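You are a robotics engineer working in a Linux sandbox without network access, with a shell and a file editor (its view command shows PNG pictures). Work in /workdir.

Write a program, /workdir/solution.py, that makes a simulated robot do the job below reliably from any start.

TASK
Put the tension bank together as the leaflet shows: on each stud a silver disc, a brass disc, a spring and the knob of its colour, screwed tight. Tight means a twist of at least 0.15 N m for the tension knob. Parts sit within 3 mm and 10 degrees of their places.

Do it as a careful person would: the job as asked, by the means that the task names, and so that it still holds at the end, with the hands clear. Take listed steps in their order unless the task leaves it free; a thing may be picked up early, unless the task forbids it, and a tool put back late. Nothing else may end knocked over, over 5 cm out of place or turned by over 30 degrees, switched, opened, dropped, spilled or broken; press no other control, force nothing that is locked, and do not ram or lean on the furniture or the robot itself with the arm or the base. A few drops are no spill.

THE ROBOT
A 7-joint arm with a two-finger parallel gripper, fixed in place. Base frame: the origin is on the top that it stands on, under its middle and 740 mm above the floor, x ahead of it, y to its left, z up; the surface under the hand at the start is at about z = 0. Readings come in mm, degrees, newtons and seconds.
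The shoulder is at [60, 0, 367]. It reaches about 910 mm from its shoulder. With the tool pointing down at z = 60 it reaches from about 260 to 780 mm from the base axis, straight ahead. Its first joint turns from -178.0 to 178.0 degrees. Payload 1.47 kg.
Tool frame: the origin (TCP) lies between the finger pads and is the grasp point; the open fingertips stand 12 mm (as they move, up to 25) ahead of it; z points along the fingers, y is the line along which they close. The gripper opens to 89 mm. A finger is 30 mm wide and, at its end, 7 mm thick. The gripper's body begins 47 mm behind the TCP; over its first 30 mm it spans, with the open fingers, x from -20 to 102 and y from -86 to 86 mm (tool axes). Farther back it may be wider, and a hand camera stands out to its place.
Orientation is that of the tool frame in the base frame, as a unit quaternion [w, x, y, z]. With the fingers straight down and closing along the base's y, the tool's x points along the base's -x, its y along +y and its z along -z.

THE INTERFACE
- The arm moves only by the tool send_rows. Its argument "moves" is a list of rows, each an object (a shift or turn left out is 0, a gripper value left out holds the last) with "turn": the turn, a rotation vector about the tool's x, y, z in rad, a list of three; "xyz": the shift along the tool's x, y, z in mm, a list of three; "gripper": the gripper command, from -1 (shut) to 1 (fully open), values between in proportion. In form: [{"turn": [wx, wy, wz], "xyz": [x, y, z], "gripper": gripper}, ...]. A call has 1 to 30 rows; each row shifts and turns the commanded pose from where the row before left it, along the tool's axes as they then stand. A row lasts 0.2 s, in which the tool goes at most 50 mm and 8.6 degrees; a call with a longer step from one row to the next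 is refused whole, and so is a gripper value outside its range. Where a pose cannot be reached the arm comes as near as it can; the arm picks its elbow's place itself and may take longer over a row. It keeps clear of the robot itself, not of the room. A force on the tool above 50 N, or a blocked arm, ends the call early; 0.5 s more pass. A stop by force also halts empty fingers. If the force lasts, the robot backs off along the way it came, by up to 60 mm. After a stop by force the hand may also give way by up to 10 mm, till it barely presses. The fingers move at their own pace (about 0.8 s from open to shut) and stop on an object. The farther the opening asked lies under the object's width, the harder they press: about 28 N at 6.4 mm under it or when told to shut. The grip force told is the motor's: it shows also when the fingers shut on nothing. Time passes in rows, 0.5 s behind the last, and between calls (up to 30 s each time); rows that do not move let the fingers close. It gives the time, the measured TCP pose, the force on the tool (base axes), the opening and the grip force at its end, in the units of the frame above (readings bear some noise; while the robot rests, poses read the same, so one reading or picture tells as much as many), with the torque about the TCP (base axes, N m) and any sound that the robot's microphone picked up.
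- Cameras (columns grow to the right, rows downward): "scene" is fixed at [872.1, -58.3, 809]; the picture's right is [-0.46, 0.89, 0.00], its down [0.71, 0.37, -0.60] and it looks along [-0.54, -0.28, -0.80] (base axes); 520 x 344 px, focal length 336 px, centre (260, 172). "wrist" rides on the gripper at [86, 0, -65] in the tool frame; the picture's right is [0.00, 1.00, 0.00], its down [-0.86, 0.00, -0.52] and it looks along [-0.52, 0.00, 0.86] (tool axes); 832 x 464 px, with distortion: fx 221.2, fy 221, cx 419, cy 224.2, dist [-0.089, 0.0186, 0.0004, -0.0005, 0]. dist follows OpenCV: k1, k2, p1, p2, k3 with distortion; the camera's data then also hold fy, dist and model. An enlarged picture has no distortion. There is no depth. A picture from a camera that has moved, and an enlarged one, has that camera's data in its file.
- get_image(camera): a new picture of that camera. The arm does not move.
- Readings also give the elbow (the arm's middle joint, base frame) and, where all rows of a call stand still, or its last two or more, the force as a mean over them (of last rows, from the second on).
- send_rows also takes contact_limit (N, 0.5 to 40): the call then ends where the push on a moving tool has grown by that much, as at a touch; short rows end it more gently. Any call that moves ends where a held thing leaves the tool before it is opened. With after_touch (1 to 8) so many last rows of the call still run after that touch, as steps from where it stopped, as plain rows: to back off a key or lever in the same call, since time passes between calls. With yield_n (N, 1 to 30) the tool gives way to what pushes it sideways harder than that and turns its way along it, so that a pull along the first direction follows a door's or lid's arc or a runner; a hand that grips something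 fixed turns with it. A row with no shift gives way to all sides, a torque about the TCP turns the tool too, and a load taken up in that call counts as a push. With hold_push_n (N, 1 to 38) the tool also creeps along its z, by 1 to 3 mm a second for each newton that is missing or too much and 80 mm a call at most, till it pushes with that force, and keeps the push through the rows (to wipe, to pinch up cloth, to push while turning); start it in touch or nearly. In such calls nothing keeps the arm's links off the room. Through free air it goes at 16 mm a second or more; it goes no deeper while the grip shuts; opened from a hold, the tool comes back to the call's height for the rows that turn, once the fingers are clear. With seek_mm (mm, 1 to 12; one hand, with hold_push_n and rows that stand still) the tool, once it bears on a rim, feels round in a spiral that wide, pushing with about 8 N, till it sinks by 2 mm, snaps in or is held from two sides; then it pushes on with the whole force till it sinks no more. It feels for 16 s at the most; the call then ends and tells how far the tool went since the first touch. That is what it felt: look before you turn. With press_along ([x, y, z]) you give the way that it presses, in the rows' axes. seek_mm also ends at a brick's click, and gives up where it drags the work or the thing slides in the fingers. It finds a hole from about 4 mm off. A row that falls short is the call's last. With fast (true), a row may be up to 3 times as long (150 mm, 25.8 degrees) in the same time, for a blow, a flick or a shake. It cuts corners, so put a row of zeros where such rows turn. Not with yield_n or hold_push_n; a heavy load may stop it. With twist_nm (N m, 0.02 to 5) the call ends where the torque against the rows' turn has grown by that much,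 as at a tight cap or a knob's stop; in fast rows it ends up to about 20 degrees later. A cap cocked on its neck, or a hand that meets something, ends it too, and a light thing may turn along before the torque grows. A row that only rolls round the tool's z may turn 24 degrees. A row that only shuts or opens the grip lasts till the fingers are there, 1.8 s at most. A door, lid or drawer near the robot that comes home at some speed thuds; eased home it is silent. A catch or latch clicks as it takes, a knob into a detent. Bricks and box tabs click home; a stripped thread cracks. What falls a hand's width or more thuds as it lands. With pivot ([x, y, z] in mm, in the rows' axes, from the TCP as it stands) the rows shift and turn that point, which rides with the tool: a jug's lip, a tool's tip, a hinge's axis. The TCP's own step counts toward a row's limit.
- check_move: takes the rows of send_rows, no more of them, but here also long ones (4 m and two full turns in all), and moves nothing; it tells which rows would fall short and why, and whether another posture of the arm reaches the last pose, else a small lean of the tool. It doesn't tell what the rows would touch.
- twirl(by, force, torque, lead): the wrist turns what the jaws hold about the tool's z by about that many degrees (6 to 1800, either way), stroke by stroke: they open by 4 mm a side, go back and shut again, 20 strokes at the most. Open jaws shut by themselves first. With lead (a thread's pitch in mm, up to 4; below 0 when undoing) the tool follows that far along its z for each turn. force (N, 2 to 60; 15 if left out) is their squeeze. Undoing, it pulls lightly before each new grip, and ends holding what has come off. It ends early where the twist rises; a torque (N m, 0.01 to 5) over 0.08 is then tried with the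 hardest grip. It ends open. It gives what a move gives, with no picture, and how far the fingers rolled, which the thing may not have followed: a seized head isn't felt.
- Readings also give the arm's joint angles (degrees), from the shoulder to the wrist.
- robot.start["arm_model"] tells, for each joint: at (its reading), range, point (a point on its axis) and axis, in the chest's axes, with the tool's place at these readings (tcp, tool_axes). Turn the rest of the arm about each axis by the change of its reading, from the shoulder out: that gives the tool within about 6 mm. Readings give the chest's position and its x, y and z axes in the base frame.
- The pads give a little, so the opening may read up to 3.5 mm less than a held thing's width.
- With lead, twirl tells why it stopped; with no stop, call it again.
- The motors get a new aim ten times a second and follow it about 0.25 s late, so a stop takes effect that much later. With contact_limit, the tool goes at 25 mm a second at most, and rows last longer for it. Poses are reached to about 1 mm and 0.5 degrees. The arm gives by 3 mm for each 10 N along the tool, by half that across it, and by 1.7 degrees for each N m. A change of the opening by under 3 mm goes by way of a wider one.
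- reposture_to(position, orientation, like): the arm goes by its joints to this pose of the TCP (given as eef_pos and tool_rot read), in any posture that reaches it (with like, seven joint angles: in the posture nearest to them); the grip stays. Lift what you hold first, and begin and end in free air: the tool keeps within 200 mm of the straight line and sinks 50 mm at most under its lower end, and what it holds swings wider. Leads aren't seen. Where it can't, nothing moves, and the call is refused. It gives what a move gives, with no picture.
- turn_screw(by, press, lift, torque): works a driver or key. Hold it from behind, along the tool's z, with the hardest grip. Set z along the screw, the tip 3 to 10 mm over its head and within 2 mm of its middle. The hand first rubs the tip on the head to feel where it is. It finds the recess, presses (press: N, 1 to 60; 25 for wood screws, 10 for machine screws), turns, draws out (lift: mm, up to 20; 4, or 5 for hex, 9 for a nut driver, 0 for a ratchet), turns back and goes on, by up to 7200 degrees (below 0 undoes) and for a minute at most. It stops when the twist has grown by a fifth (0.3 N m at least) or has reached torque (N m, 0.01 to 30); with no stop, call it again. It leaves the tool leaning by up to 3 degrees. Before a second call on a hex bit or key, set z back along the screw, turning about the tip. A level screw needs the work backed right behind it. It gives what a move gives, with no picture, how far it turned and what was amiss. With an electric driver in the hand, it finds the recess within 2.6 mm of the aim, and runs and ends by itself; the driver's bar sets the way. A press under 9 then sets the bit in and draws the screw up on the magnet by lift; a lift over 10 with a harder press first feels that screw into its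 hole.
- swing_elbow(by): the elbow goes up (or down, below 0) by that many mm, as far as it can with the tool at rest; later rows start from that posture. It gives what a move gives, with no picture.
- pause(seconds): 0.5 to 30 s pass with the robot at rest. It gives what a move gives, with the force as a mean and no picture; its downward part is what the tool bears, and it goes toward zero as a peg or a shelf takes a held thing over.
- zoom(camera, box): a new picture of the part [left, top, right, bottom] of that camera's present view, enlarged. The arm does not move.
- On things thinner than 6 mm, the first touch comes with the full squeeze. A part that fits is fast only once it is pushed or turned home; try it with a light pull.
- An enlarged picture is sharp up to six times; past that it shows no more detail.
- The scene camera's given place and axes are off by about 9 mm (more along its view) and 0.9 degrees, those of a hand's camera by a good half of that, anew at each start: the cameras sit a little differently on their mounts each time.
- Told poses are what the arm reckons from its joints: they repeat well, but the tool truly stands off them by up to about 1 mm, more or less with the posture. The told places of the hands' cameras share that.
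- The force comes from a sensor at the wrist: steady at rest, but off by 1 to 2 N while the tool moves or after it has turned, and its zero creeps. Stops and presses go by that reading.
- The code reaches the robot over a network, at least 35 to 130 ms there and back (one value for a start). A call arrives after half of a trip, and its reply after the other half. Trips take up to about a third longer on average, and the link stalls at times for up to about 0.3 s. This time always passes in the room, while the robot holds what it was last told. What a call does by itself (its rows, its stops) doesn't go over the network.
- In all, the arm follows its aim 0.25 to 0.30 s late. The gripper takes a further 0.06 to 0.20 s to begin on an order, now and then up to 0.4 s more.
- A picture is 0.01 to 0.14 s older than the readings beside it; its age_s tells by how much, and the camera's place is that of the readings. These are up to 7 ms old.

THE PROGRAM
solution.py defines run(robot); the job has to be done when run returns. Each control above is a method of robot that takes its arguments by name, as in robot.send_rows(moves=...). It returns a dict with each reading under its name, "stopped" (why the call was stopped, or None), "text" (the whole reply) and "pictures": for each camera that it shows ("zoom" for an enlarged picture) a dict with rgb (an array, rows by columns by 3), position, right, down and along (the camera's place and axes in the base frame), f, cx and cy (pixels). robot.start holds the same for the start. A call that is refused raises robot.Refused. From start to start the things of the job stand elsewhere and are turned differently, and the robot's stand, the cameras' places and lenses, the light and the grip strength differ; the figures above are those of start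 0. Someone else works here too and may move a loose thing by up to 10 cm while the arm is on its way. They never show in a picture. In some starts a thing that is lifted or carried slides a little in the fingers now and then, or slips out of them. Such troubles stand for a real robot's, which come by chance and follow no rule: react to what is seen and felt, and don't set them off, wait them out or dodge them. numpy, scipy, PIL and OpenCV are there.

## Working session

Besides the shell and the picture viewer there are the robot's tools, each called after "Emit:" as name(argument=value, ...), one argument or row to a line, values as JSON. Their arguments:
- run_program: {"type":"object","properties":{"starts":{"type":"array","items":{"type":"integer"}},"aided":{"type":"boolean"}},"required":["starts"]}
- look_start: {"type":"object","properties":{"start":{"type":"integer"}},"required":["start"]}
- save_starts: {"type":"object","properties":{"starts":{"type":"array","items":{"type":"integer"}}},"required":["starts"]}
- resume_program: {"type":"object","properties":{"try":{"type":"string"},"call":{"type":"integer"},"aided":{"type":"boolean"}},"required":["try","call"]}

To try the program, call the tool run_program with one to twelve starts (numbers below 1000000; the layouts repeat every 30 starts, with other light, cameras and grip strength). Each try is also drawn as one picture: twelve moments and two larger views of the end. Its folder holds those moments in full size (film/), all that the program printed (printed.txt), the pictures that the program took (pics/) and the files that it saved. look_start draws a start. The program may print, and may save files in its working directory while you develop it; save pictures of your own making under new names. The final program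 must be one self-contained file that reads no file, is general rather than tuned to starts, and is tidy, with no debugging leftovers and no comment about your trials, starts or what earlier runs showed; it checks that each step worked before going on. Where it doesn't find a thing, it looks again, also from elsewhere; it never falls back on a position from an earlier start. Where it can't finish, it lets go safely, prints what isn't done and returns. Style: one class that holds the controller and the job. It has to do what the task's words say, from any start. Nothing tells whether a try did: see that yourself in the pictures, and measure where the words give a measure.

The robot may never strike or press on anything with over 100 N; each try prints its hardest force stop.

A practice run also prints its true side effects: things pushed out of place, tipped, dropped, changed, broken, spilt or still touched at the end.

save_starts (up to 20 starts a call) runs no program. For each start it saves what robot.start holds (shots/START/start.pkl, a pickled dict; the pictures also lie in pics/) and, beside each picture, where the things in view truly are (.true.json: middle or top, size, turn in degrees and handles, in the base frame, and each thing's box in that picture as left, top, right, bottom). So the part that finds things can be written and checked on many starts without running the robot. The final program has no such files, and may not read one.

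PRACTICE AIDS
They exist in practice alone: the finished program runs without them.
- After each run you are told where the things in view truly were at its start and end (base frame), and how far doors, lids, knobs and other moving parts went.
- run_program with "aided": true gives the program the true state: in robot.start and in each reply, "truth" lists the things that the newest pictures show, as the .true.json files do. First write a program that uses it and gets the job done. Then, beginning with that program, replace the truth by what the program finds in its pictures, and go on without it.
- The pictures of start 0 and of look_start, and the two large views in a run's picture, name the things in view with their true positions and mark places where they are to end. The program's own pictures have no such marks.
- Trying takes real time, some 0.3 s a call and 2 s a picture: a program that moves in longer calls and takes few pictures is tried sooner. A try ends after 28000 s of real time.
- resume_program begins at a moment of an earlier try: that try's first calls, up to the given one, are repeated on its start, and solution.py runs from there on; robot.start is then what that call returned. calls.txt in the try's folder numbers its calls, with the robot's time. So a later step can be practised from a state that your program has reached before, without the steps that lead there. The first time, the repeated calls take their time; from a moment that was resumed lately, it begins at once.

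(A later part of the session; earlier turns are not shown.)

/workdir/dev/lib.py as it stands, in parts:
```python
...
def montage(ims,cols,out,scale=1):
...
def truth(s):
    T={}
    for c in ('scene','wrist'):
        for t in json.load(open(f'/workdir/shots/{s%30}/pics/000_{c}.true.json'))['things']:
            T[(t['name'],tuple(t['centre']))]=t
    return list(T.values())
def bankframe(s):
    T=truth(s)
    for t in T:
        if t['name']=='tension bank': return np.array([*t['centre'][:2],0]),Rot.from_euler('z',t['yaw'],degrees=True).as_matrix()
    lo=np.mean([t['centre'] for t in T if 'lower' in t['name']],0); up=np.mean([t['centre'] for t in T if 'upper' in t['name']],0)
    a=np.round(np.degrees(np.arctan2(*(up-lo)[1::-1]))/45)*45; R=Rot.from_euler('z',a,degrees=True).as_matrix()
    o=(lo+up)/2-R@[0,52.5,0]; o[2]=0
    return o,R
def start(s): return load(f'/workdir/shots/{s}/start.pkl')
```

View /workdir/dev/m.png

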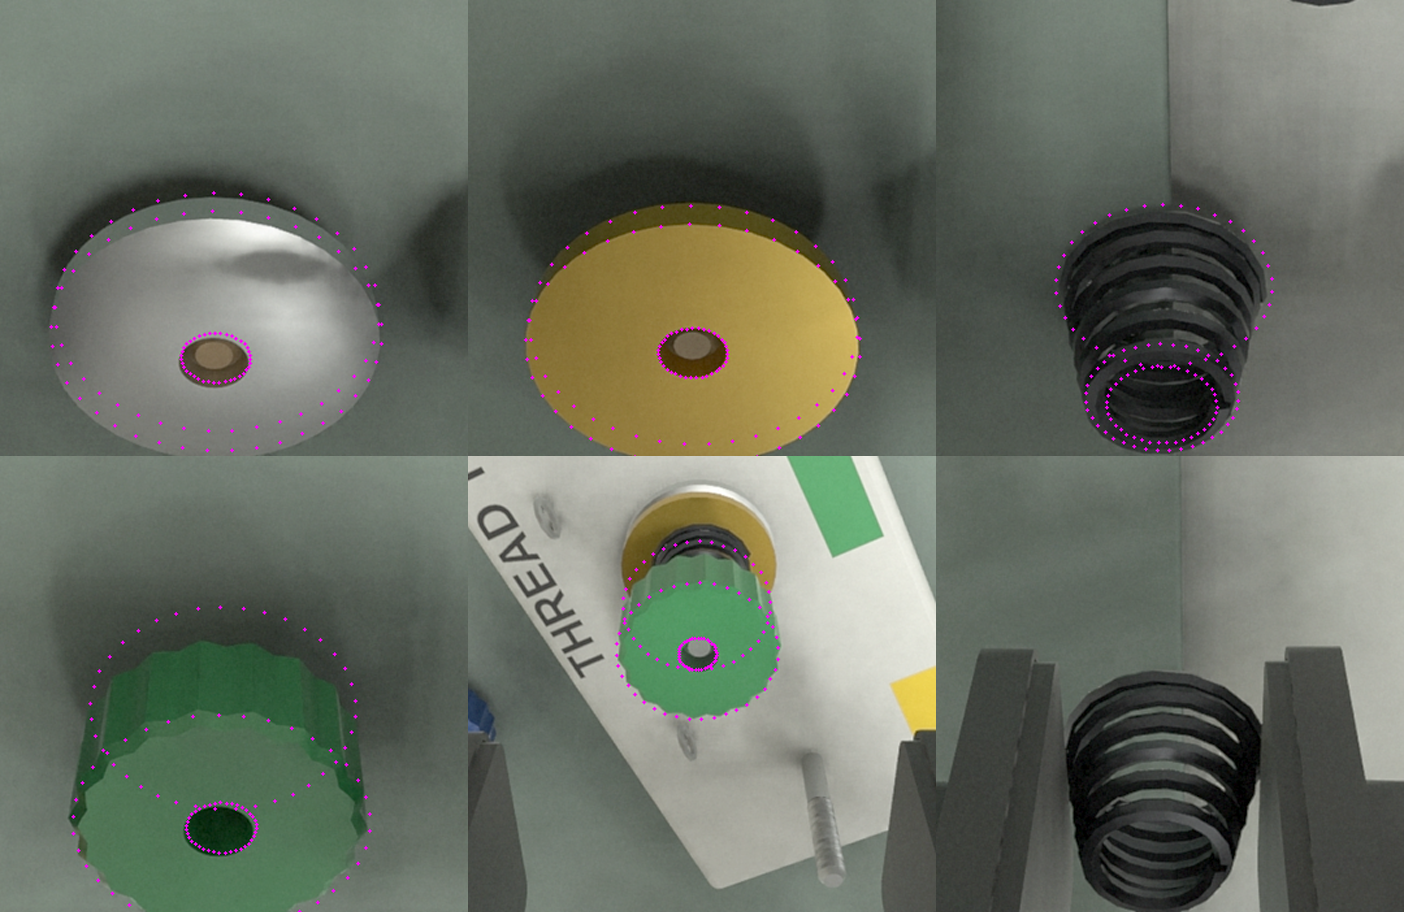

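```bash
cd /workdir; ls; ls dev runs; cat dev/lib.py; cat dev/base.py; cat dev/ba.py
```

```text
dev
pics
runs
shots
solution.py
start0
dev:
ba.py
base.py
carve.py
hand.py
lg.sh
lib.py
m.png
m2.png
mont.py
room.py
scene0.png
scene1.png
scene2.png
shape.py

runs:
002_start1
004_start0
005_start21
006_start21
007_start21
008_start21
009_start21
010_start21
import numpy as np, cv2, pickle, json, glob
from scipy.spatial.transform import Rotation as Rot
from scipy.optimize import least_squares
from PIL import Image
def Rof(r):
    w,x,y,z=r['tool_rot']; return Rot.from_quat([x,y,z,w]).as_matrix()
def camR(p):
    M=np.array([p['right'],p['down'],p['along']],float).T
    u,_,v=np.linalg.svd(M); return u@v
def projc(p,Pc):
    Pc=np.asarray(Pc,float)
    x=Pc[...,0]/Pc[...,2]; y=Pc[...,1]/Pc[...,2]
    if 'dist' in p:
        k1,k2,p1,p2,k3=p['dist']; r2=x*x+y*y; g=1+k1*r2+k2*r2*r2+k3*r2**3
        x,y=x*g+2*p1*x*y+p2*(r2+2*x*x), y*g+p1*(r2+2*y*y)+2*p2*x*y
    return np.stack([p['f']*x+p['cx'],p.get('fy',p['f'])*y+p['cy']],-1)
def proj(p,P,R=None,t=None):
    R=camR(p) if R is None else R; t=np.array(p['position']) if t is None else t
    return projc(p,(np.asarray(P,float)-t)@R)
def rayc(p,uv):
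    uv=np.asarray(uv,float).reshape(-1,1,2)
    K=np.array([[p['f'],0,p['cx']],[0,p.get('fy',p['f']),p['cy']],[0,0,1]])
    n=cv2.undistortPointsIter(uv,K,np.array(p.get('dist',np.zeros(5)),float),None,None,(3,50,1e-9)).reshape(-1,2)
    return np.c_[n,np.ones(len(n))]
def onz(p,uv,z,R=None,t=None):
    R=camR(p) if R is None else R; t=np.array(p['position']) if t is None else t
    d=rayc(p,uv)@R.T
    return t+d*((z-t[2])/d[:,2])[:,None]
def load(f): return pickle.load(open(f,'rb'))
def samp(img,uv):
    uv=np.asarray(uv,np.float32); sh=uv.shape[:-1]
    from scipy.ndimage import map_coordinates
    if img.ndim==2: return map_coordinates(img,[uv[...,1],uv[...,0]],order=1,mode='nearest')
    return np.stack([map_coordinates(img[...,c],[uv[...,1],uv[...,0]],order=1,mode='nearest') for c in range(img.shape[2])],-1)
def montage(ims,cols,out,scale=1):
    ims=[np.asarray(i) for i in ims]
    if scale!=1: ims=[cv2.resize(i,None,fx=scale,fy=scale,interpolation=cv2.INTER_AREA if scale<1 else cv2.INTER_CUBIC) for i in ims]
    h=max(i.shape[0] for i in ims); w=max(i.shape[1] for i in ims)
    W=np.zeros((h*((len(ims)+cols-1)//cols),w*cols,3),np.uint8)
    for k,i in enumerate(ims):
        if i.ndim==2: i=np.dstack([i]*3)
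        W[(k//cols)*h:(k//cols)*h+i.shape[0],(k%cols)*w:(k%cols)*w+i.shape[1]]=i
    Image.fromarray(W).save(out)
def truth(s):
    T={}
    for c in ('scene','wrist'):
        for t in json.load(open(f'/workdir/shots/{s%30}/pics/000_{c}.true.json'))['things']:
            T[(t['name'],tuple(t['centre']))]=t
    return list(T.values())
def bankframe(s):
    T=truth(s)
    for t in T:
        if t['name']=='tension bank': return np.array([*t['centre'][:2],0]),Rot.from_euler('z',t['yaw'],degrees=True).as_matrix()
    lo=np.mean([t['centre'] for t in T if 'lower' in t['name']],0); up=np.mean([t['centre'] for t in T if 'upper' in t['name']],0)
    a=np.round(np.degrees(np.arctan2(*(up-lo)[1::-1]))/45)*45; R=Rot.from_euler('z',a,degrees=True).as_matrix()
    o=(lo+up)/2-R@[0,52.5,0]; o[2]=0
    return o,R
def start(s): return load(f'/workdir/shots/{s}/start.pkl')
import numpy as np, json, pickle
from scipy.spatial.transform import Rotation as Rot
from PIL import Image

def Rof(r):
    w,x,y,z=r['tool_rot']; return Rot.from_quat([x,y,z,w]).as_matrix()
def down(yaw,tilt=0):
    a=np.radians(yaw)
    return Rot.from_euler('z',a).as_matrix()@np.diag([-1.,1,-1])@Rot.from_euler('y',np.radians(tilt)).as_matrix()
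def short(r):
    return 't %.1f p %s rv %s F %s T %s w %.1f ff %.1f q %s st %s'%(r['t'],r['eef_pos'],r['tool_rot'],r['force'],r['wrist_torque'],r['gripper_width'],r['finger_force'],[int(round(a)) for a in r['joint angles']],r['stopped'])
def extra(r):
    skip=('t:','eef_pos','tool_rot','force:','wrist_torque','gripper_width','finger_force','joint angles','elbow','chest','joints allow')
    return ' | '.join(l for l in r['text'].split('\n') if not l.startswith(skip))
def log(*a):
    with open('log.txt','a') as f: print(*a,file=f)
class C:
    def __init__(s,robot):
        s.r=robot; s.last=robot.start
        s.p=np.array(robot.start['eef_pos']); s.R=Rof(robot.start); s.log=[]
    def sync(s):
        s.p=np.array(s.last['eef_pos']); s.R=Rof(s.last)
    def show(s,tag,r):
        if 'eef_pos' in r: s.last=r
        log(tag,short(r),extra(r)); return r
    def rows(s,p,R,step=45,still=0):
        p=np.array(p,float)
        rv=Rot.from_matrix(s.R.T@R).as_rotvec()
        n=int(max(1,np.ceil(np.linalg.norm(p-s.p)/step),np.ceil(np.degrees(np.linalg.norm(rv))/8)))
        rows=[];Rc=s.R
        for i in range(n):
            rows.append({'xyz':[float(v) for v in Rc.T@(p-s.p)/n],'turn':[float(v) for v in rv/n]})
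            Rc=Rc@Rot.from_rotvec(rv/n).as_matrix()
        return rows+[{'xyz':[0,0,0]}]*still
    def go(s,p,R=None,step=45,still=0,grip=None,**k):
        if R is None: R=s.R
        rows=s.rows(p,R,step,still)
        if grip is not None: rows[0]=dict(rows[0],gripper=grip)
        for i in range(0,len(rows),30):
            s.last=s.r.send_rows(moves=rows[i:i+30],**k)
        s.p=np.array(p,float);s.R=R
        s.show('go %s'%np.round(p,1),s.last)
        if 'out of reach' in s.last['text'] or 'blocked' in s.last['text']: raise RuntimeError(s.last['text'])
        if s.last['stopped']: s.sync()
        return s.last
    def grip(s,g,n=1):
        return s.show('grip %.2f'%g,s.r.send_rows(moves=[{'gripper':g}]*n))
    def pic(s,tag,box=None,cam='wrist'):
        r=s.r.get_image(camera=cam) if box is None else s.r.zoom(camera=cam,box=box)
        p=list(r['pictures'].values())[0]
        s.log.append(dict(tag=tag,cam=cam,box=box,pic=p,last={k:v for k,v in s.last.items() if k not in('pictures','text')},truth=r.get('truth')))
        Image.fromarray(p['rgb']).save('%s.png'%tag)
        pickle.dump(s.log[-1],open('%s.pkl'%tag,'wb'))
        return p

    def settle(s,p,R=None,n=3):
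        if R is None: R=s.R
        p=np.array(p,float); s.go(p,R,still=2)
        for i in range(n):
            e=p-s.last['eef_pos']
            if np.linalg.norm(e)<.25: break
            s.go(s.p+e,R,still=2)
def W(w): return w/44.5-1
def tr(r,near,name=None):
    T=[t for t in r['truth'] if name is None or name in t['name']]
    t=min(T,key=lambda t:np.hypot(t['centre'][0]-near[0],t['centre'][1]-near[1]))
    return {k:v for k,v in t.items() if k not in('size','box')}
import sys; sys.path.insert(0,'/workdir/dev')
from lib import *
np.set_printoptions(precision=2,suppress=True,linewidth=160)
D=[load(f) for f in sorted(glob.glob('/workdir/runs/005_start21/v*.pkl'))]
B=np.array([445,335,0.])
for d in D:
    p=d['pic'];Rt=Rof(d['last']); print((p['position']-d['last']['eef_pos']-Rt@[86,0,-65]).round(1),end=' ')
print()
hue={'y':(20,35),'g':(55,80),'r':(170,8),'b':(100,125)}
obs=[]
for i,d in enumerate(D):
    p=d['pic']; hsv=cv2.cvtColor(p['rgb'],cv2.COLOR_RGB2HSV); img=p['rgb'].astype(float)
    for j,(k,(a,b)) in enumerate(hue.items()):
        h=hsv[...,0]; m=((h>=a)&(h<=b) if a<b else (h>=a)|(h<=b))&(hsv[...,1]>110)&(hsv[...,2]>40)
        n,l,st,ce=cv2.connectedComponentsWithStats(m.astype(np.uint8))
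        for c in range(1,n):
            if st[c,4]<40: continue
            ys,xs=np.nonzero(l==c); P=onz(p,np.c_[xs,ys],26)-B
            if abs(P[:,0].mean()-(-97.5+65*j))<12 and abs(P[:,1].mean()+30)<12 and np.ptp(P[:,0])>22:
                c0=P.mean(0)+B
                for e,(nx,ny) in enumerate([(1,0),(-1,0),(0,1),(0,-1)]):
                    for s in np.linspace(-.7,.7,7 if ny else 3):
                        q=c0+[nx*13+abs(ny)*s*13,ny*5.5+abs(nx)*s*4,0]
                        u0=proj(p,q); u1=proj(p,q+[nx,ny,0]); dn=(u1-u0)/np.linalg.norm(u1-u0)
                        t=np.arange(-4,4.01,.25); v=samp(img,u0+t[:,None]*dn)
                        ci,co=v[:3].mean(0),v[-3:].mean(0)
                        if co.min()<.75*co.max() or co.mean()<70: continue
                        al=(v-ci)@(co-ci)/((co-ci)@(co-ci))
                        te=4-np.trapezoid(al,t)
                        obs.append((i,j,nx,ny,*(u0+te*dn)))
obs=np.array(obs); print(len(obs))
I=obs[:,0].astype(int);J=obs[:,1].astype(int)
rays=rayc(D[0]['pic'],obs[:,4:6])
R0=np.array([[0,1,0],[-.8556,0,-.5177],[-.5177,0,.8556]]).T
def res(x,mode,free):
    out=np.zeros(len(obs)); extra=[]
    for i,d in enumerate(D):
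        p=d['pic']; m=I==i
        if mode=='cam': R=camR(p); t=p['position']
        else: Rt=Rof(d['last']); R=Rt@R0; t=d['last']['eef_pos']+Rt@[86,0,-65]
        t=t+R@x[:3]; R=R@Rot.from_rotvec(x[3:6]/100).as_matrix()
        if free: t=t+x[15+3*i:18+3*i]; extra+=list(x[15+3*i:18+3*i]*.1)
        r=rays[m]@R.T; P=t+r*((x[8]-t[2])/r[:,2])[:,None]-B-[x[6],x[7],0]
        P=P@Rot.from_euler('z',x[9]/100).as_matrix()
        out[m]=(P[:,0]-(J[m]-1.5)*x[10])*obs[m,2]+P[:,1]*obs[m,3]-abs(obs[m,2])*x[11]-abs(obs[m,3])*x[12]
    return np.r_[out,extra]
for mode in("eef",):
  for free in (0,):
    x0=np.r_[np.zeros(6),0,-30,26,0,65,13,5.5,0,0,np.zeros(45*free)]
    s=least_squares(res,x0,args=(mode,free),loss='soft_l1',f_scale=.3)
    print(mode,free,s.x[:13],'rms',np.median(abs(s.fun[:len(obs)]))*1.48)
    if free: print(s.x[15:].reshape(-1,3).T)
x=s.x
def pose(d):
    Rt=Rof(d['last']); R=Rt@R0; t=d['last']['eef_pos']+Rt@[86,0,-65]
    return R@Rot.from_rotvec(x[3:6]/100).as_matrix(), t+R@x[:3]
print('cam in tool',np.array([86,0,-65])+R0@x[:3])
# per view offsets
r=res(x,'eef',0)
for i in range(len(D)):
    m=I==i
    if m.sum(): print(i,m.sum(),np.array([np.median(r[m&(obs[:,2]==1)])-np.median(r[m&(obs[:,2]==-1)]),np.median(r[m&(obs[:,3]==1)])-np.median(r[m&(obs[:,3]==-1)])])/2,end='; ')
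print()
def tri(L):
    A=np.zeros((3,3));b=np.zeros(3)
    for d,uv in L:
        R,t=pose(d); v=R@rayc(d['pic'],uv)[0]; v/=np.linalg.norm(v); M=np.eye(3)-np.outer(v,v); A+=M;b+=M@t
    return np.linalg.solve(A,b)
a=load('/workdir/runs/005_start21/stud.pkl');b=load('/workdir/runs/005_start21/stud2.pkl')
print('tip',tri([(a,(401.5,299)),(b,(401,233))])-B)
for uv in [(401.5,299),(37,303),(767,296)]: print(onz(a['pic'],uv,67,*pose(a))-B)
print('foot',onz(a['pic'],[(391,180),(415,180)],27,*pose(a))-B)
print('tip flat',onz(a['pic'],[(390,299),(413,299),(386,292),(418,292)],67,*pose(a))-B)
print('guides',onz(a['pic'],[(188,95),(510,92)],35,*pose(a))-B, tri([(a,(510,92)),(b,(1330-832,76))])-B)
print('label',onz(a['pic'],[(347,276),(463,274.5),(462,311),(350,313)],27.85,*pose(a))-B)
print('label',onz(b['pic'],[(347,274.5),(462,274),(462,319.5),(348,321)],27.85,*pose(b))-B)
# fingers: ray directions in the tool frame
for n,pts in (('f32',[(269,675-464),(299,675-464),(311,683-464),(322,788-464),(489,682-464),(482,788-464),(223,746-464),(577,745-464)]),('f00',[(1197-832,677-464),(1266-832,676-464),(1155-832,747-464),(1308-832,748-464)])):
    d=load('/workdir/runs/005_start21/%s.pkl'%n); R=R0@Rot.from_rotvec(x[3:6]/100).as_matrix(); t=np.array([86,0,-65])+R0@x[:3]
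    v=rayc(d['pic'],pts)@R.T
    print(n,(t+v*((15-t[0])/v[:,0])[:,None]).round(1).tolist())
d=load('/workdir/runs/005_start21/stand.pkl')
print('stand',onz(d['pic'],[(790-520,496-344),(683-520,420-344),(520-520,650-344)],100), onz(d['pic'],[(794-520,517-344)],70),onz(d['pic'],[(645-520,435-344)],100))
```

View /workdir/start0/pics/000_scene.png

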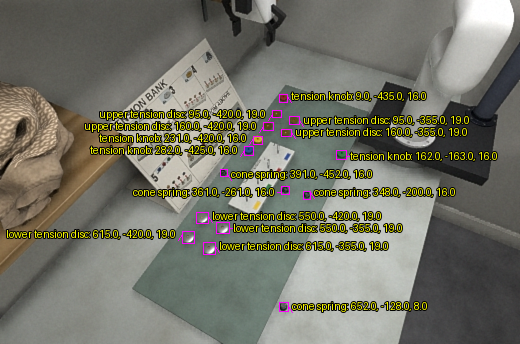

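View /workdir/start0/pics/000_wrist.png

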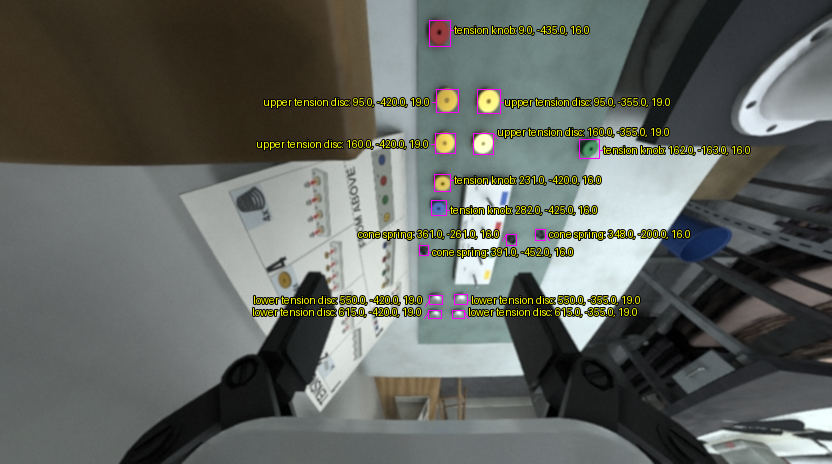

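```bash
cd /workdir; ls runs/007_start21 runs/009_start21 runs/005_start21 | tr '\n' ' '; cat dev/shape.py; cat dev/hand.py | head -50; python3 -c "
import sys; sys.path.insert(0,'dev')
from lib import *
s=start(0); print(s.keys()); print(s['arm_model'])
fs=['runs/007_start21/%s%d.png'%(a,i) for i in range(3) for a in ('pre','got','over')]+['runs/009_start21/%s3.png'%a for a in ('pre','held','over')]
import os
montage([np.array(Image.open(f)) for f in fs if os.path.exists(f)],3,'dev/m.png',.6)
"
```

```text
runs/005_start21: calls.txt f00.pkl f00.png f22.pkl f22.png f32.pkl f32.png f40.pkl f40.png f50.pkl f50.png f70.pkl f70.png film film.png leaf.pkl leaf.png leaf2.pkl leaf2.png leaf3.pkl leaf3.png leaf4.pkl leaf4.png pics printed.txt solution.py stand.pkl stand.png stud.pkl stud.png stud2.pkl stud2.png v00.pkl v00.png v01.pkl v01.png v02.pkl v02.png v03.pkl v03.png v04.pkl v04.png v05.pkl v05.png v06.pkl v06.png v07.pkl v07.png v08.pkl v08.png v09.pkl v09.png v10.pkl v10.png v11.pkl v11.png v12.pkl v12.png v13.pkl v13.png v14.pkl v14.png  runs/007_start21: calls.txt down0.pkl down0.png down1.pkl down1.png down2.pkl down2.png down3.pkl down3.png end.pkl end.png film film.png got0.pkl got0.png got1.pkl got1.png got2.pkl got2.png got3.pkl got3.png held0.pkl held0.png held1.pkl held1.png held2.pkl held2.png held3.pkl held3.png log.txt over0.pkl over0.png over1.pkl over1.png over2.pkl over2.png over3.pkl over3.png pics pre0.pkl pre0.png pre1.pkl pre1.png pre2.pkl pre2.png pre3.pkl pre3.png printed.txt solution.py tw0.pkl tw0.png tw1.pkl tw1.png tw2.pkl tw2.png tw3.pkl tw3.png tw4.pkl tw4.png tw5.pkl tw5.png  runs/009_start21: calls.txt down3.pkl down3.png end.pkl end.png film film.png held3.pkl held3.png log.txt over3.pkl over3.png pics pre3.pkl pre3.png printed.txt solution.py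 tw0.pkl tw0.png tw1.pkl tw1.png tw2.pkl tw2.png tw3.pkl tw3.png import sys; sys.path.insert(0,'/workdir/dev')
from lib import *
R0=np.array([[0,1,0],[-.8556,0,-.5177],[-.5177,0,.8556]]).T
x=np.array([2.41,.93,1.38,-.39,.03,.87])
def pose(d):
    Rt=Rof(d['last']); R=Rt@R0; t=d['last']['eef_pos']+Rt@[86,0,-65]
    return R@Rot.from_rotvec(x[3:6]/100).as_matrix(), t+R@x[:3]
# side-on rectification through the part's axis
ims=[]
for f,c,rings in [('007_start21/pre0',(250,355,16),[(16,0),(16,2.6),(3.3,5)]),('007_start21/pre1',(640,355,16),[(16,2.4),(16,5),(3.3,5)]),('007_start21/pre2',(469,146,8),[(11,.8),(7,15.2),(5,16)]),('009_start21/pre3',(730,232,8),[(14,0),(14,16),(3.3,16)]),('009_start21/end',(412.5,335,54),[(14,0),(14,16),(3.3,16)]),('007_start21/held2',None,[])]:
    d=load('/workdir/runs/%s.pkl'%f); p=d['pic']; im=(255*(p['rgb']/255.)**.7).astype(np.uint8); R,t=pose(d)
    for r,h in rings:
        a=np.linspace(0,6.283,40); uv=proj(p,np.c_[c[0]+r*np.cos(a),c[1]+r*np.sin(a),c[2]+h+0*a],R,t)
        for u in uv: cv2.circle(im,(int(round(u[0])),int(round(u[1]))),1,(255,0,255),-1)
    ims.append(im[110:,220:580])
montage(ims,3,'/workdir/dev/m.png',1.3)
import sys; sys.path.insert(0,'/workdir/dev')
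from lib import *
ims=[]
for k in range(3):
    d=load(f'/workdir/runs/010_start21/hand{k}.pkl'); p=d['pic']; Rt=Rof(d['last']); t=np.array(d['last']['eef_pos'])
    ax=1 if k<2 else 0
    a=np.arange(-140,140,.5); z=np.arange(-250,50,.5)
    A,Z=np.meshgrid(a,z); P=np.zeros(A.shape+(3,)); P[...,ax]=A; P[...,2]=Z
    uv=proj(p,P@Rt.T+t).astype(np.float32)
    im=cv2.remap(p['rgb'],uv[...,0],uv[...,1],cv2.INTER_CUBIC); im=(255*(im/255.)**.6).astype(np.uint8)
    for g in range(-120,140,40):
        x=int((g+140)*2); im[::4,x]=(255,0,0); cv2.putText(im,str(g),(x,595),0,.4,(255,255,0))
    for g in range(-240,50,40):
        y=int((g+250)*2); im[y,::4]=(255,0,0); cv2.putText(im,str(g),(0,y),0,.4,(255,255,0))
    ims.append(im); print(Rt.T@(p['position']-t))
montage(ims,3,'/workdir/dev/m.png')
dict_keys(['stopped', 'text', 't', 'eef_pos', 'tool_rot', 'force', 'wrist_torque', 'gripper_width', 'finger_force', 'joint angles', 'elbow', 'chest position', 'chest axes', 'pictures', 'arm_model'])
{'at': [-76.44, 0.48, 0.1, 114.37, 0.01, 65.16, 103.65], 'range': [[-175.0, 175.0], [-116.0, 118.0], [-175.0, 175.0], [-3.0, 181.0], [-175.0, 175.0], [-95.0, 178.0], [-175.0, 175.0]], 'point': [[60.0, 0.0, 0.0], [60.0, 0.0, 0.0], [60.6, -2.4, 293.0], [73.0, -53.4, 292.6], [154.1, -387.0, 219.0], [154.1, -387.0, 219.0], [172.0, -460.9, 121.9]], 'axis': [[0.0, 0.0, 1.0], [0.9721, 0.2345, 0.0], [0.002, -0.0082, 1.0], [0.9717, 0.2362, 0.0], [0.2143, -0.8817, -0.4203], [0.9717, 0.2361, 0.0001], [0.0001, 0.0003, -1.0]], 'slides': [False, False, False, False, False, False, False], 'tcp': [172.0, -460.8, -27.9], 'tool_axes': [[-1.0, -0.0001, -0.0001], [-0.0001, 1.0, 0.0003], [0.0001, 0.0003, -1.0]]}
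```

View /workdir/dev/m.png

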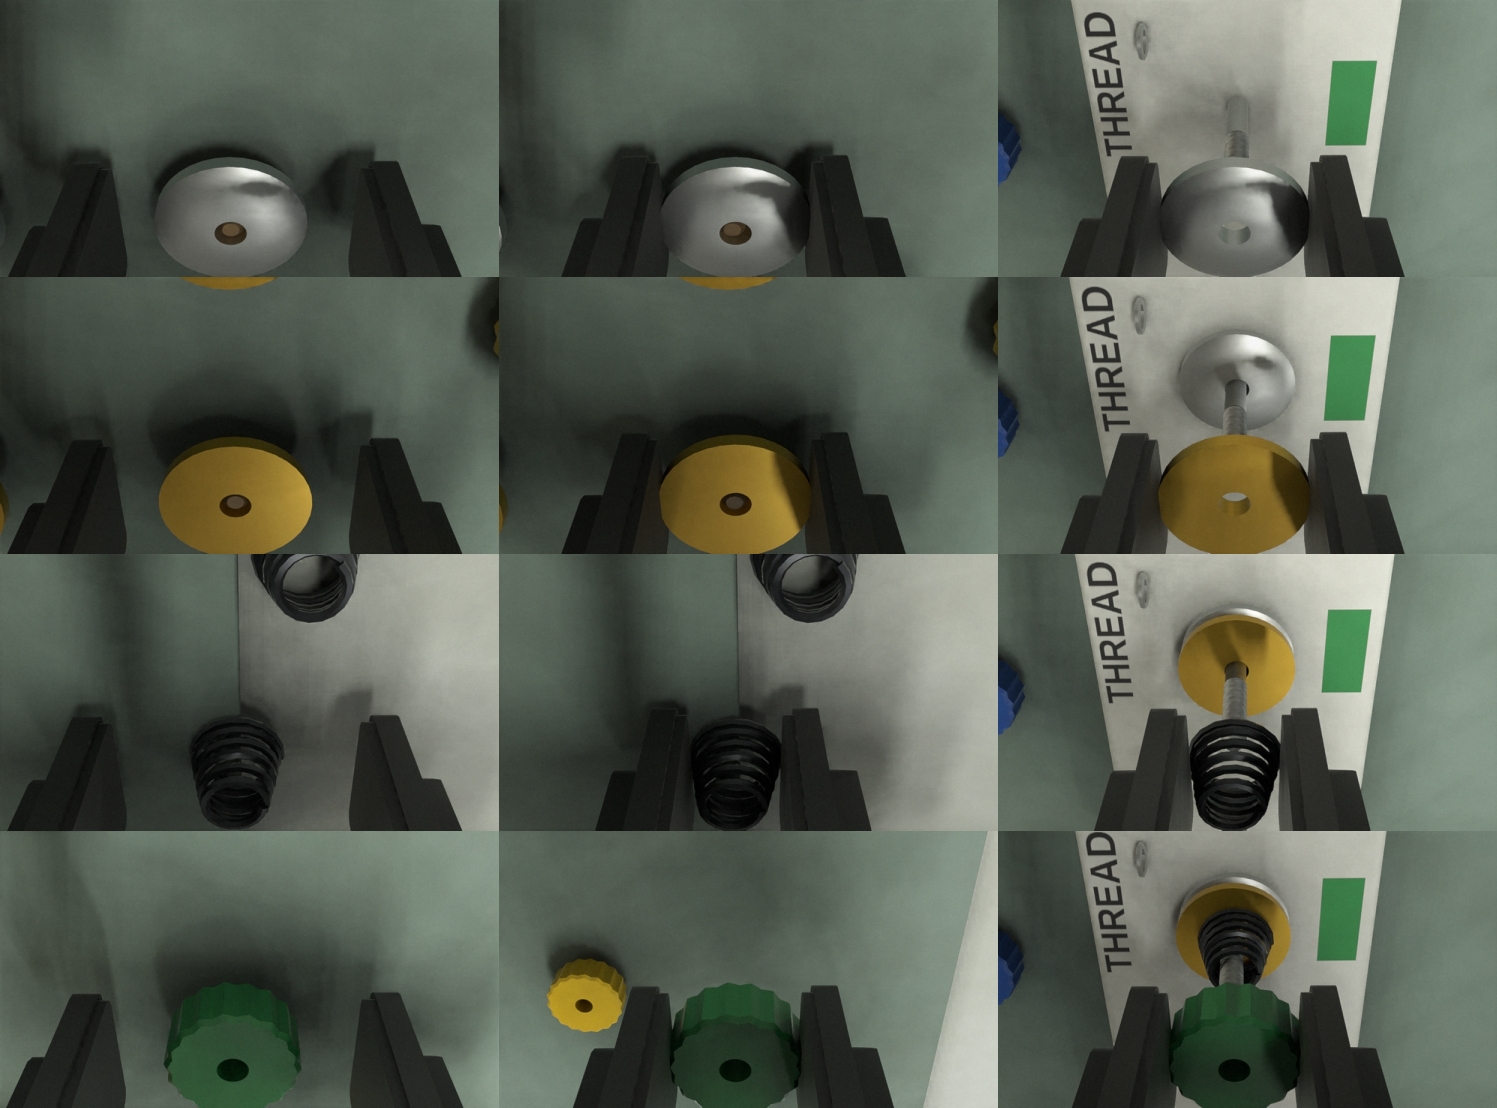

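```bash
cd /workdir; grep -n -E "tw|twirl|roll" runs/009_start21/log.txt | cut -c1-520 | tail -12; echo; tail -12 runs/010_start21/log.txt | cut -c1-330; sed -n '/def run/,$p' runs/010_start21/solution.py; python3 -c "
import sys; sys.path.insert(0,'dev')
from lib import *
for s in (2,5,9,14,18,23,25,29):
    o,R=bankframe(s)
    for t in truth(s):
        if t.get('tilt',0)>5 and ('spring' in t['name'] or 'knob' in t['name']): print(s,{k:v for k,v in t.items() if k!='box'},((t['centre']-o)@R).round())
"
```

```text
18:twirl t 169.7 p [412.3, 335.4, 89.7] rv [0.008, 1.0, 0.001, 0.005] F [0.0, 0.2, -0.5] T [-0.04, -0.01, -0.01] w 41.2 ff 0.0 q [41, 28, 3, 124, -5, 28, 48] st None mean force: [-0.28, 0.36, -0.39] | fingers rolled: 720.0 | strokes: 6
20:twirl t 220.4 p [411.7, 335.8, 88.0] rv [0.012, 1.0, -0.006, 0.007] F [0.1, 0.6, 0.0] T [-0.1, 0.0, -0.01] w 41.2 ff 0.0 q [42, 28, 2, 124, -5, 28, 49] st None mean force: [0.01, 0.61, -0.07] | fingers rolled: 720.0 | strokes: 6
22:twirl t 271.4 p [411.8, 335.9, 86.0] rv [0.017, 1.0, -0.01, 0.008] F [-0.3, 0.7, -0.3] T [-0.12, -0.04, 0.0] w 41.2 ff 0.1 q [43, 28, 1, 124, -5, 29, 49] st None mean force: [-0.17, 0.64, -0.52] | fingers rolled: 720.0 | strokes: 6
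24:twirl t 284.3 p [411.7, 335.8, 85.8] rv [0.014, 0.977, -0.214, 0.01] F [-0.4, 0.4, -0.3] T [-0.08, -0.07, 0.0] w 41.2 ff 0.0 q [48, 28, -4, 124, 0, 29, 70] st the twist at the wrist rose to the torque asked for mean force: [-0.56, 0.43, -0.25] | fingers rolled: 10.0 | strokes: 2 | stopped: the twist at the wrist rose to the torque asked for

[-0.5, 0, 0] [413.8, 334.8, 130.4] [413.8, 334.8, 130.4] [414.2 336.  129.1]
[-0.5, 0, 0] [412.4, 334.6, 130.1] [412.5, 334.5, 130.2] [413.  336.  128.8]
[-0.5, 0, 0] [412.5, 334.5, 130.2] [412.5, 334.6, 130.2] [413.  336.  128.8]
[0, 0.5, 0] [412.5, 334.6, 130.2] [412.5, 334.5, 130.1] [413.  336.  128.8]
[0, 0.5, 0] [412.1, 336.2, 130.1] [412.2, 336.0, 130.1] [412.8 337.4 128.9]
[0, -0.5, 0] [412.3, 334.6, 130.2] [412.3, 334.7, 130.3] [412.8 335.8 128.8]
[0, -0.5, 0] [412.3, 334.7, 130.3] [412.3, 334.7, 130.3] [412.9 335.8 128.8]
134.84055889057336
go [450 250 250] t 381.6 p [450.0, 250.5, 249.5] rv [0.001, 1.0, 0.0, 0.001] F [0.1, 0.1, -0.4] T [-0.02, 0.01, -0.01] w 50.4 ff 0.1 q [47, 4, -15, 125, 1, 50, 32] st None 
go [560. 110. 330.] t 384.6 p [559.5, 110.1, 329.9] rv [0.001, 0.923, -0.384, 0.0] F [-0.3, 0.6, -0.2] T [-0.11, -0.04, 0.0] w 32.4 ff 0.0 q [36, 9, -25, 107, 4, 65, 55] st None mean force: [-0.31, 0.45, 0.01]
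go [560. 110. 330.] t 387.5 p [559.5, 110.1, 329.9] rv [0.001, 0.923, -0.384, 0.0] F [0.0, 0.6, -0.3] T [-0.12, 0.01, -0.01] w 88.3 ff 0.0 q [36, 9, -25, 107, 4, 65, 55] st None mean force: [-0.06, 0.63, -0.24]
go [560. 110. 330.] t 392.0 p [559.6, 109.9, 329.4] rv [0.0, 0.925, 0.38, 0.0] F [-0.1, 0.4, -0.1] T [-0.07, 0.0, 0.0] w 31.9 ff 0.0 q [29, 8, -17, 107, 3, 65, -34] st None mean force: [-0.02, 0.39, -0.13]
def run(robot):
    c=C(robot)
    S=c.p[:2].copy()
    c.go([*S,86],still=2)
    c.grip(W(21),3)
    def feel(sg,n):
        for i in range(n):
            r=robot.send_rows(moves=[{'turn':[0,0,sg*np.radians(2)]},{},{}]); 
            k=tr(robot.zoom(camera='wrist',box=[350,190,490,300]),S,'knob') if i%3==2 else {}
            log('feel',sg,r['wrist_torque'],r['force'],r['gripper_width'],r['finger_force'],r['joint angles'][6],k.get('yaw'),extra(r)[-60:])
        c.last=r; c.sync()
    feel(1,9)
    c.grip(W(40),2)
    for tq in (.3,.45,.7):
        r=c.show('twirl %.2f'%tq,robot.twirl(by=90,force=15,torque=tq,lead=1.0)); c.sync()
        log(tr(robot.zoom(camera='wrist',box=[350,190,490,300]),S,'knob'))
    c.grip(W(50)); c.go([*c.p[:2],130],still=2)
    # settling
    for d in ([30,0,0],[-30,0,0],[.5,0,0],[.5,0,0],[.5,0,0],[.5,0,0],[-.5,0,0],[-.5,0,0],[-.5,0,0],[0,.5,0],[0,.5,0],[0,-.5,0],[0,-.5,0]):
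        r=robot.send_rows(moves=[{'xyz':list(c.R.T@d)}]); a=r['eef_pos']
        r=robot.pause(seconds=.5); b=r['eef_pos']
        p=robot.get_image(camera='wrist')['pictures']['wrist']
        log(d,a,b,np.round(p['position']-Rof(r)@[86,0,-65],1))
    c.last=r; c.sync()
    cam=robot.start['pictures']['scene'] if 'scene' in robot.start['pictures'] else robot.get_image(camera='scene')['pictures']['scene']
    P=np.array([560,110,330.])
    v=P-cam['position']; az=np.degrees(np.arctan2(v[1],v[0])); log(az)
    c.go([450,250,250],down(-180))
    for k,(yaw,w) in enumerate([(az-360,32),(az-360,88),(az-270,32)]):
        c.go(P,down(yaw),grip=W(w),still=6)
        q=P+[0,0,95]-cam['position']; u=cam['cx']+cam['f']*(q@cam['right'])/(q@cam['along']); vv=cam['cy']+cam['f']*(q@cam['down'])/(q@cam['along'])
        c.pic('hand%d'%k,[int(u-120),max(0,int(vv-80)),int(u+120),int(vv+80)],'scene')
2 {'name': 'cone spring', 'centre': [223.0, -42.0, 8.0], 'size': [22.0, 22.0, 16.0], 'yaw': 153.0, 'tilt': 101, 'foot_top_z': [-7.0, 24.0]} [-158. -207.    8.]
5 {'name': 'cone spring', 'centre': [409.0, 136.0, 12.0], 'size': [22.0, 22.0, 16.0], 'yaw': -61.0, 'tilt': 32, 'foot_top_z': [-2.0, 27.0]} [  64. -199.   12.]
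9 {'name': 'cone spring', 'centre': [76.0, 474.0, 12.0], 'size': [22.0, 22.0, 16.0], 'yaw': -162.0, 'tilt': 29, 'foot_top_z': [-2.0, 26.0]} [-319.  139.   12.]
14 {'name': 'cone spring', 'centre': [435.0, -255.0, 8.0], 'size': [22.0, 22.0, 16.0], 'yaw': -80.0, 'tilt': 101, 'foot_top_z': [-7.0, 24.0]} [  43. -208.    8.]
18 {'name': 'cone spring', 'centre': [418.0, 227.0, 12.0], 'size': [22.0, 22.0, 16.0], 'yaw': -37.0, 'tilt': 26, 'foot_top_z': [-1.0, 24.0]} [-101. -200.   12.]
23 {'name': 'cone spring', 'centre': [249.0, -59.0, 12.0], 'size': [22.0, 22.0, 16.0], 'yaw': -158.0, 'tilt': 27, 'foot_top_z': [-2.0, 25.0]} [-177. -201.   12.]
25 {'name': 'tension knob', 'centre': [593.0, 135.0, 11.0], 'size': [28.0, 28.0, 16.0], 'yaw': 111.0, 'tilt': 33, 'foot_top_z': [-5.0, 28.0]} [ 198. -200.   11.]
29 {'name': 'tension knob', 'centre': [707.0, 487.0, 14.0], 'size': [28.0, 28.0, 16.0], 'yaw': -176.0, 'tilt': 90, 'foot_top_z': [-1.0, 29.0]} [312. 152.  14.]
```

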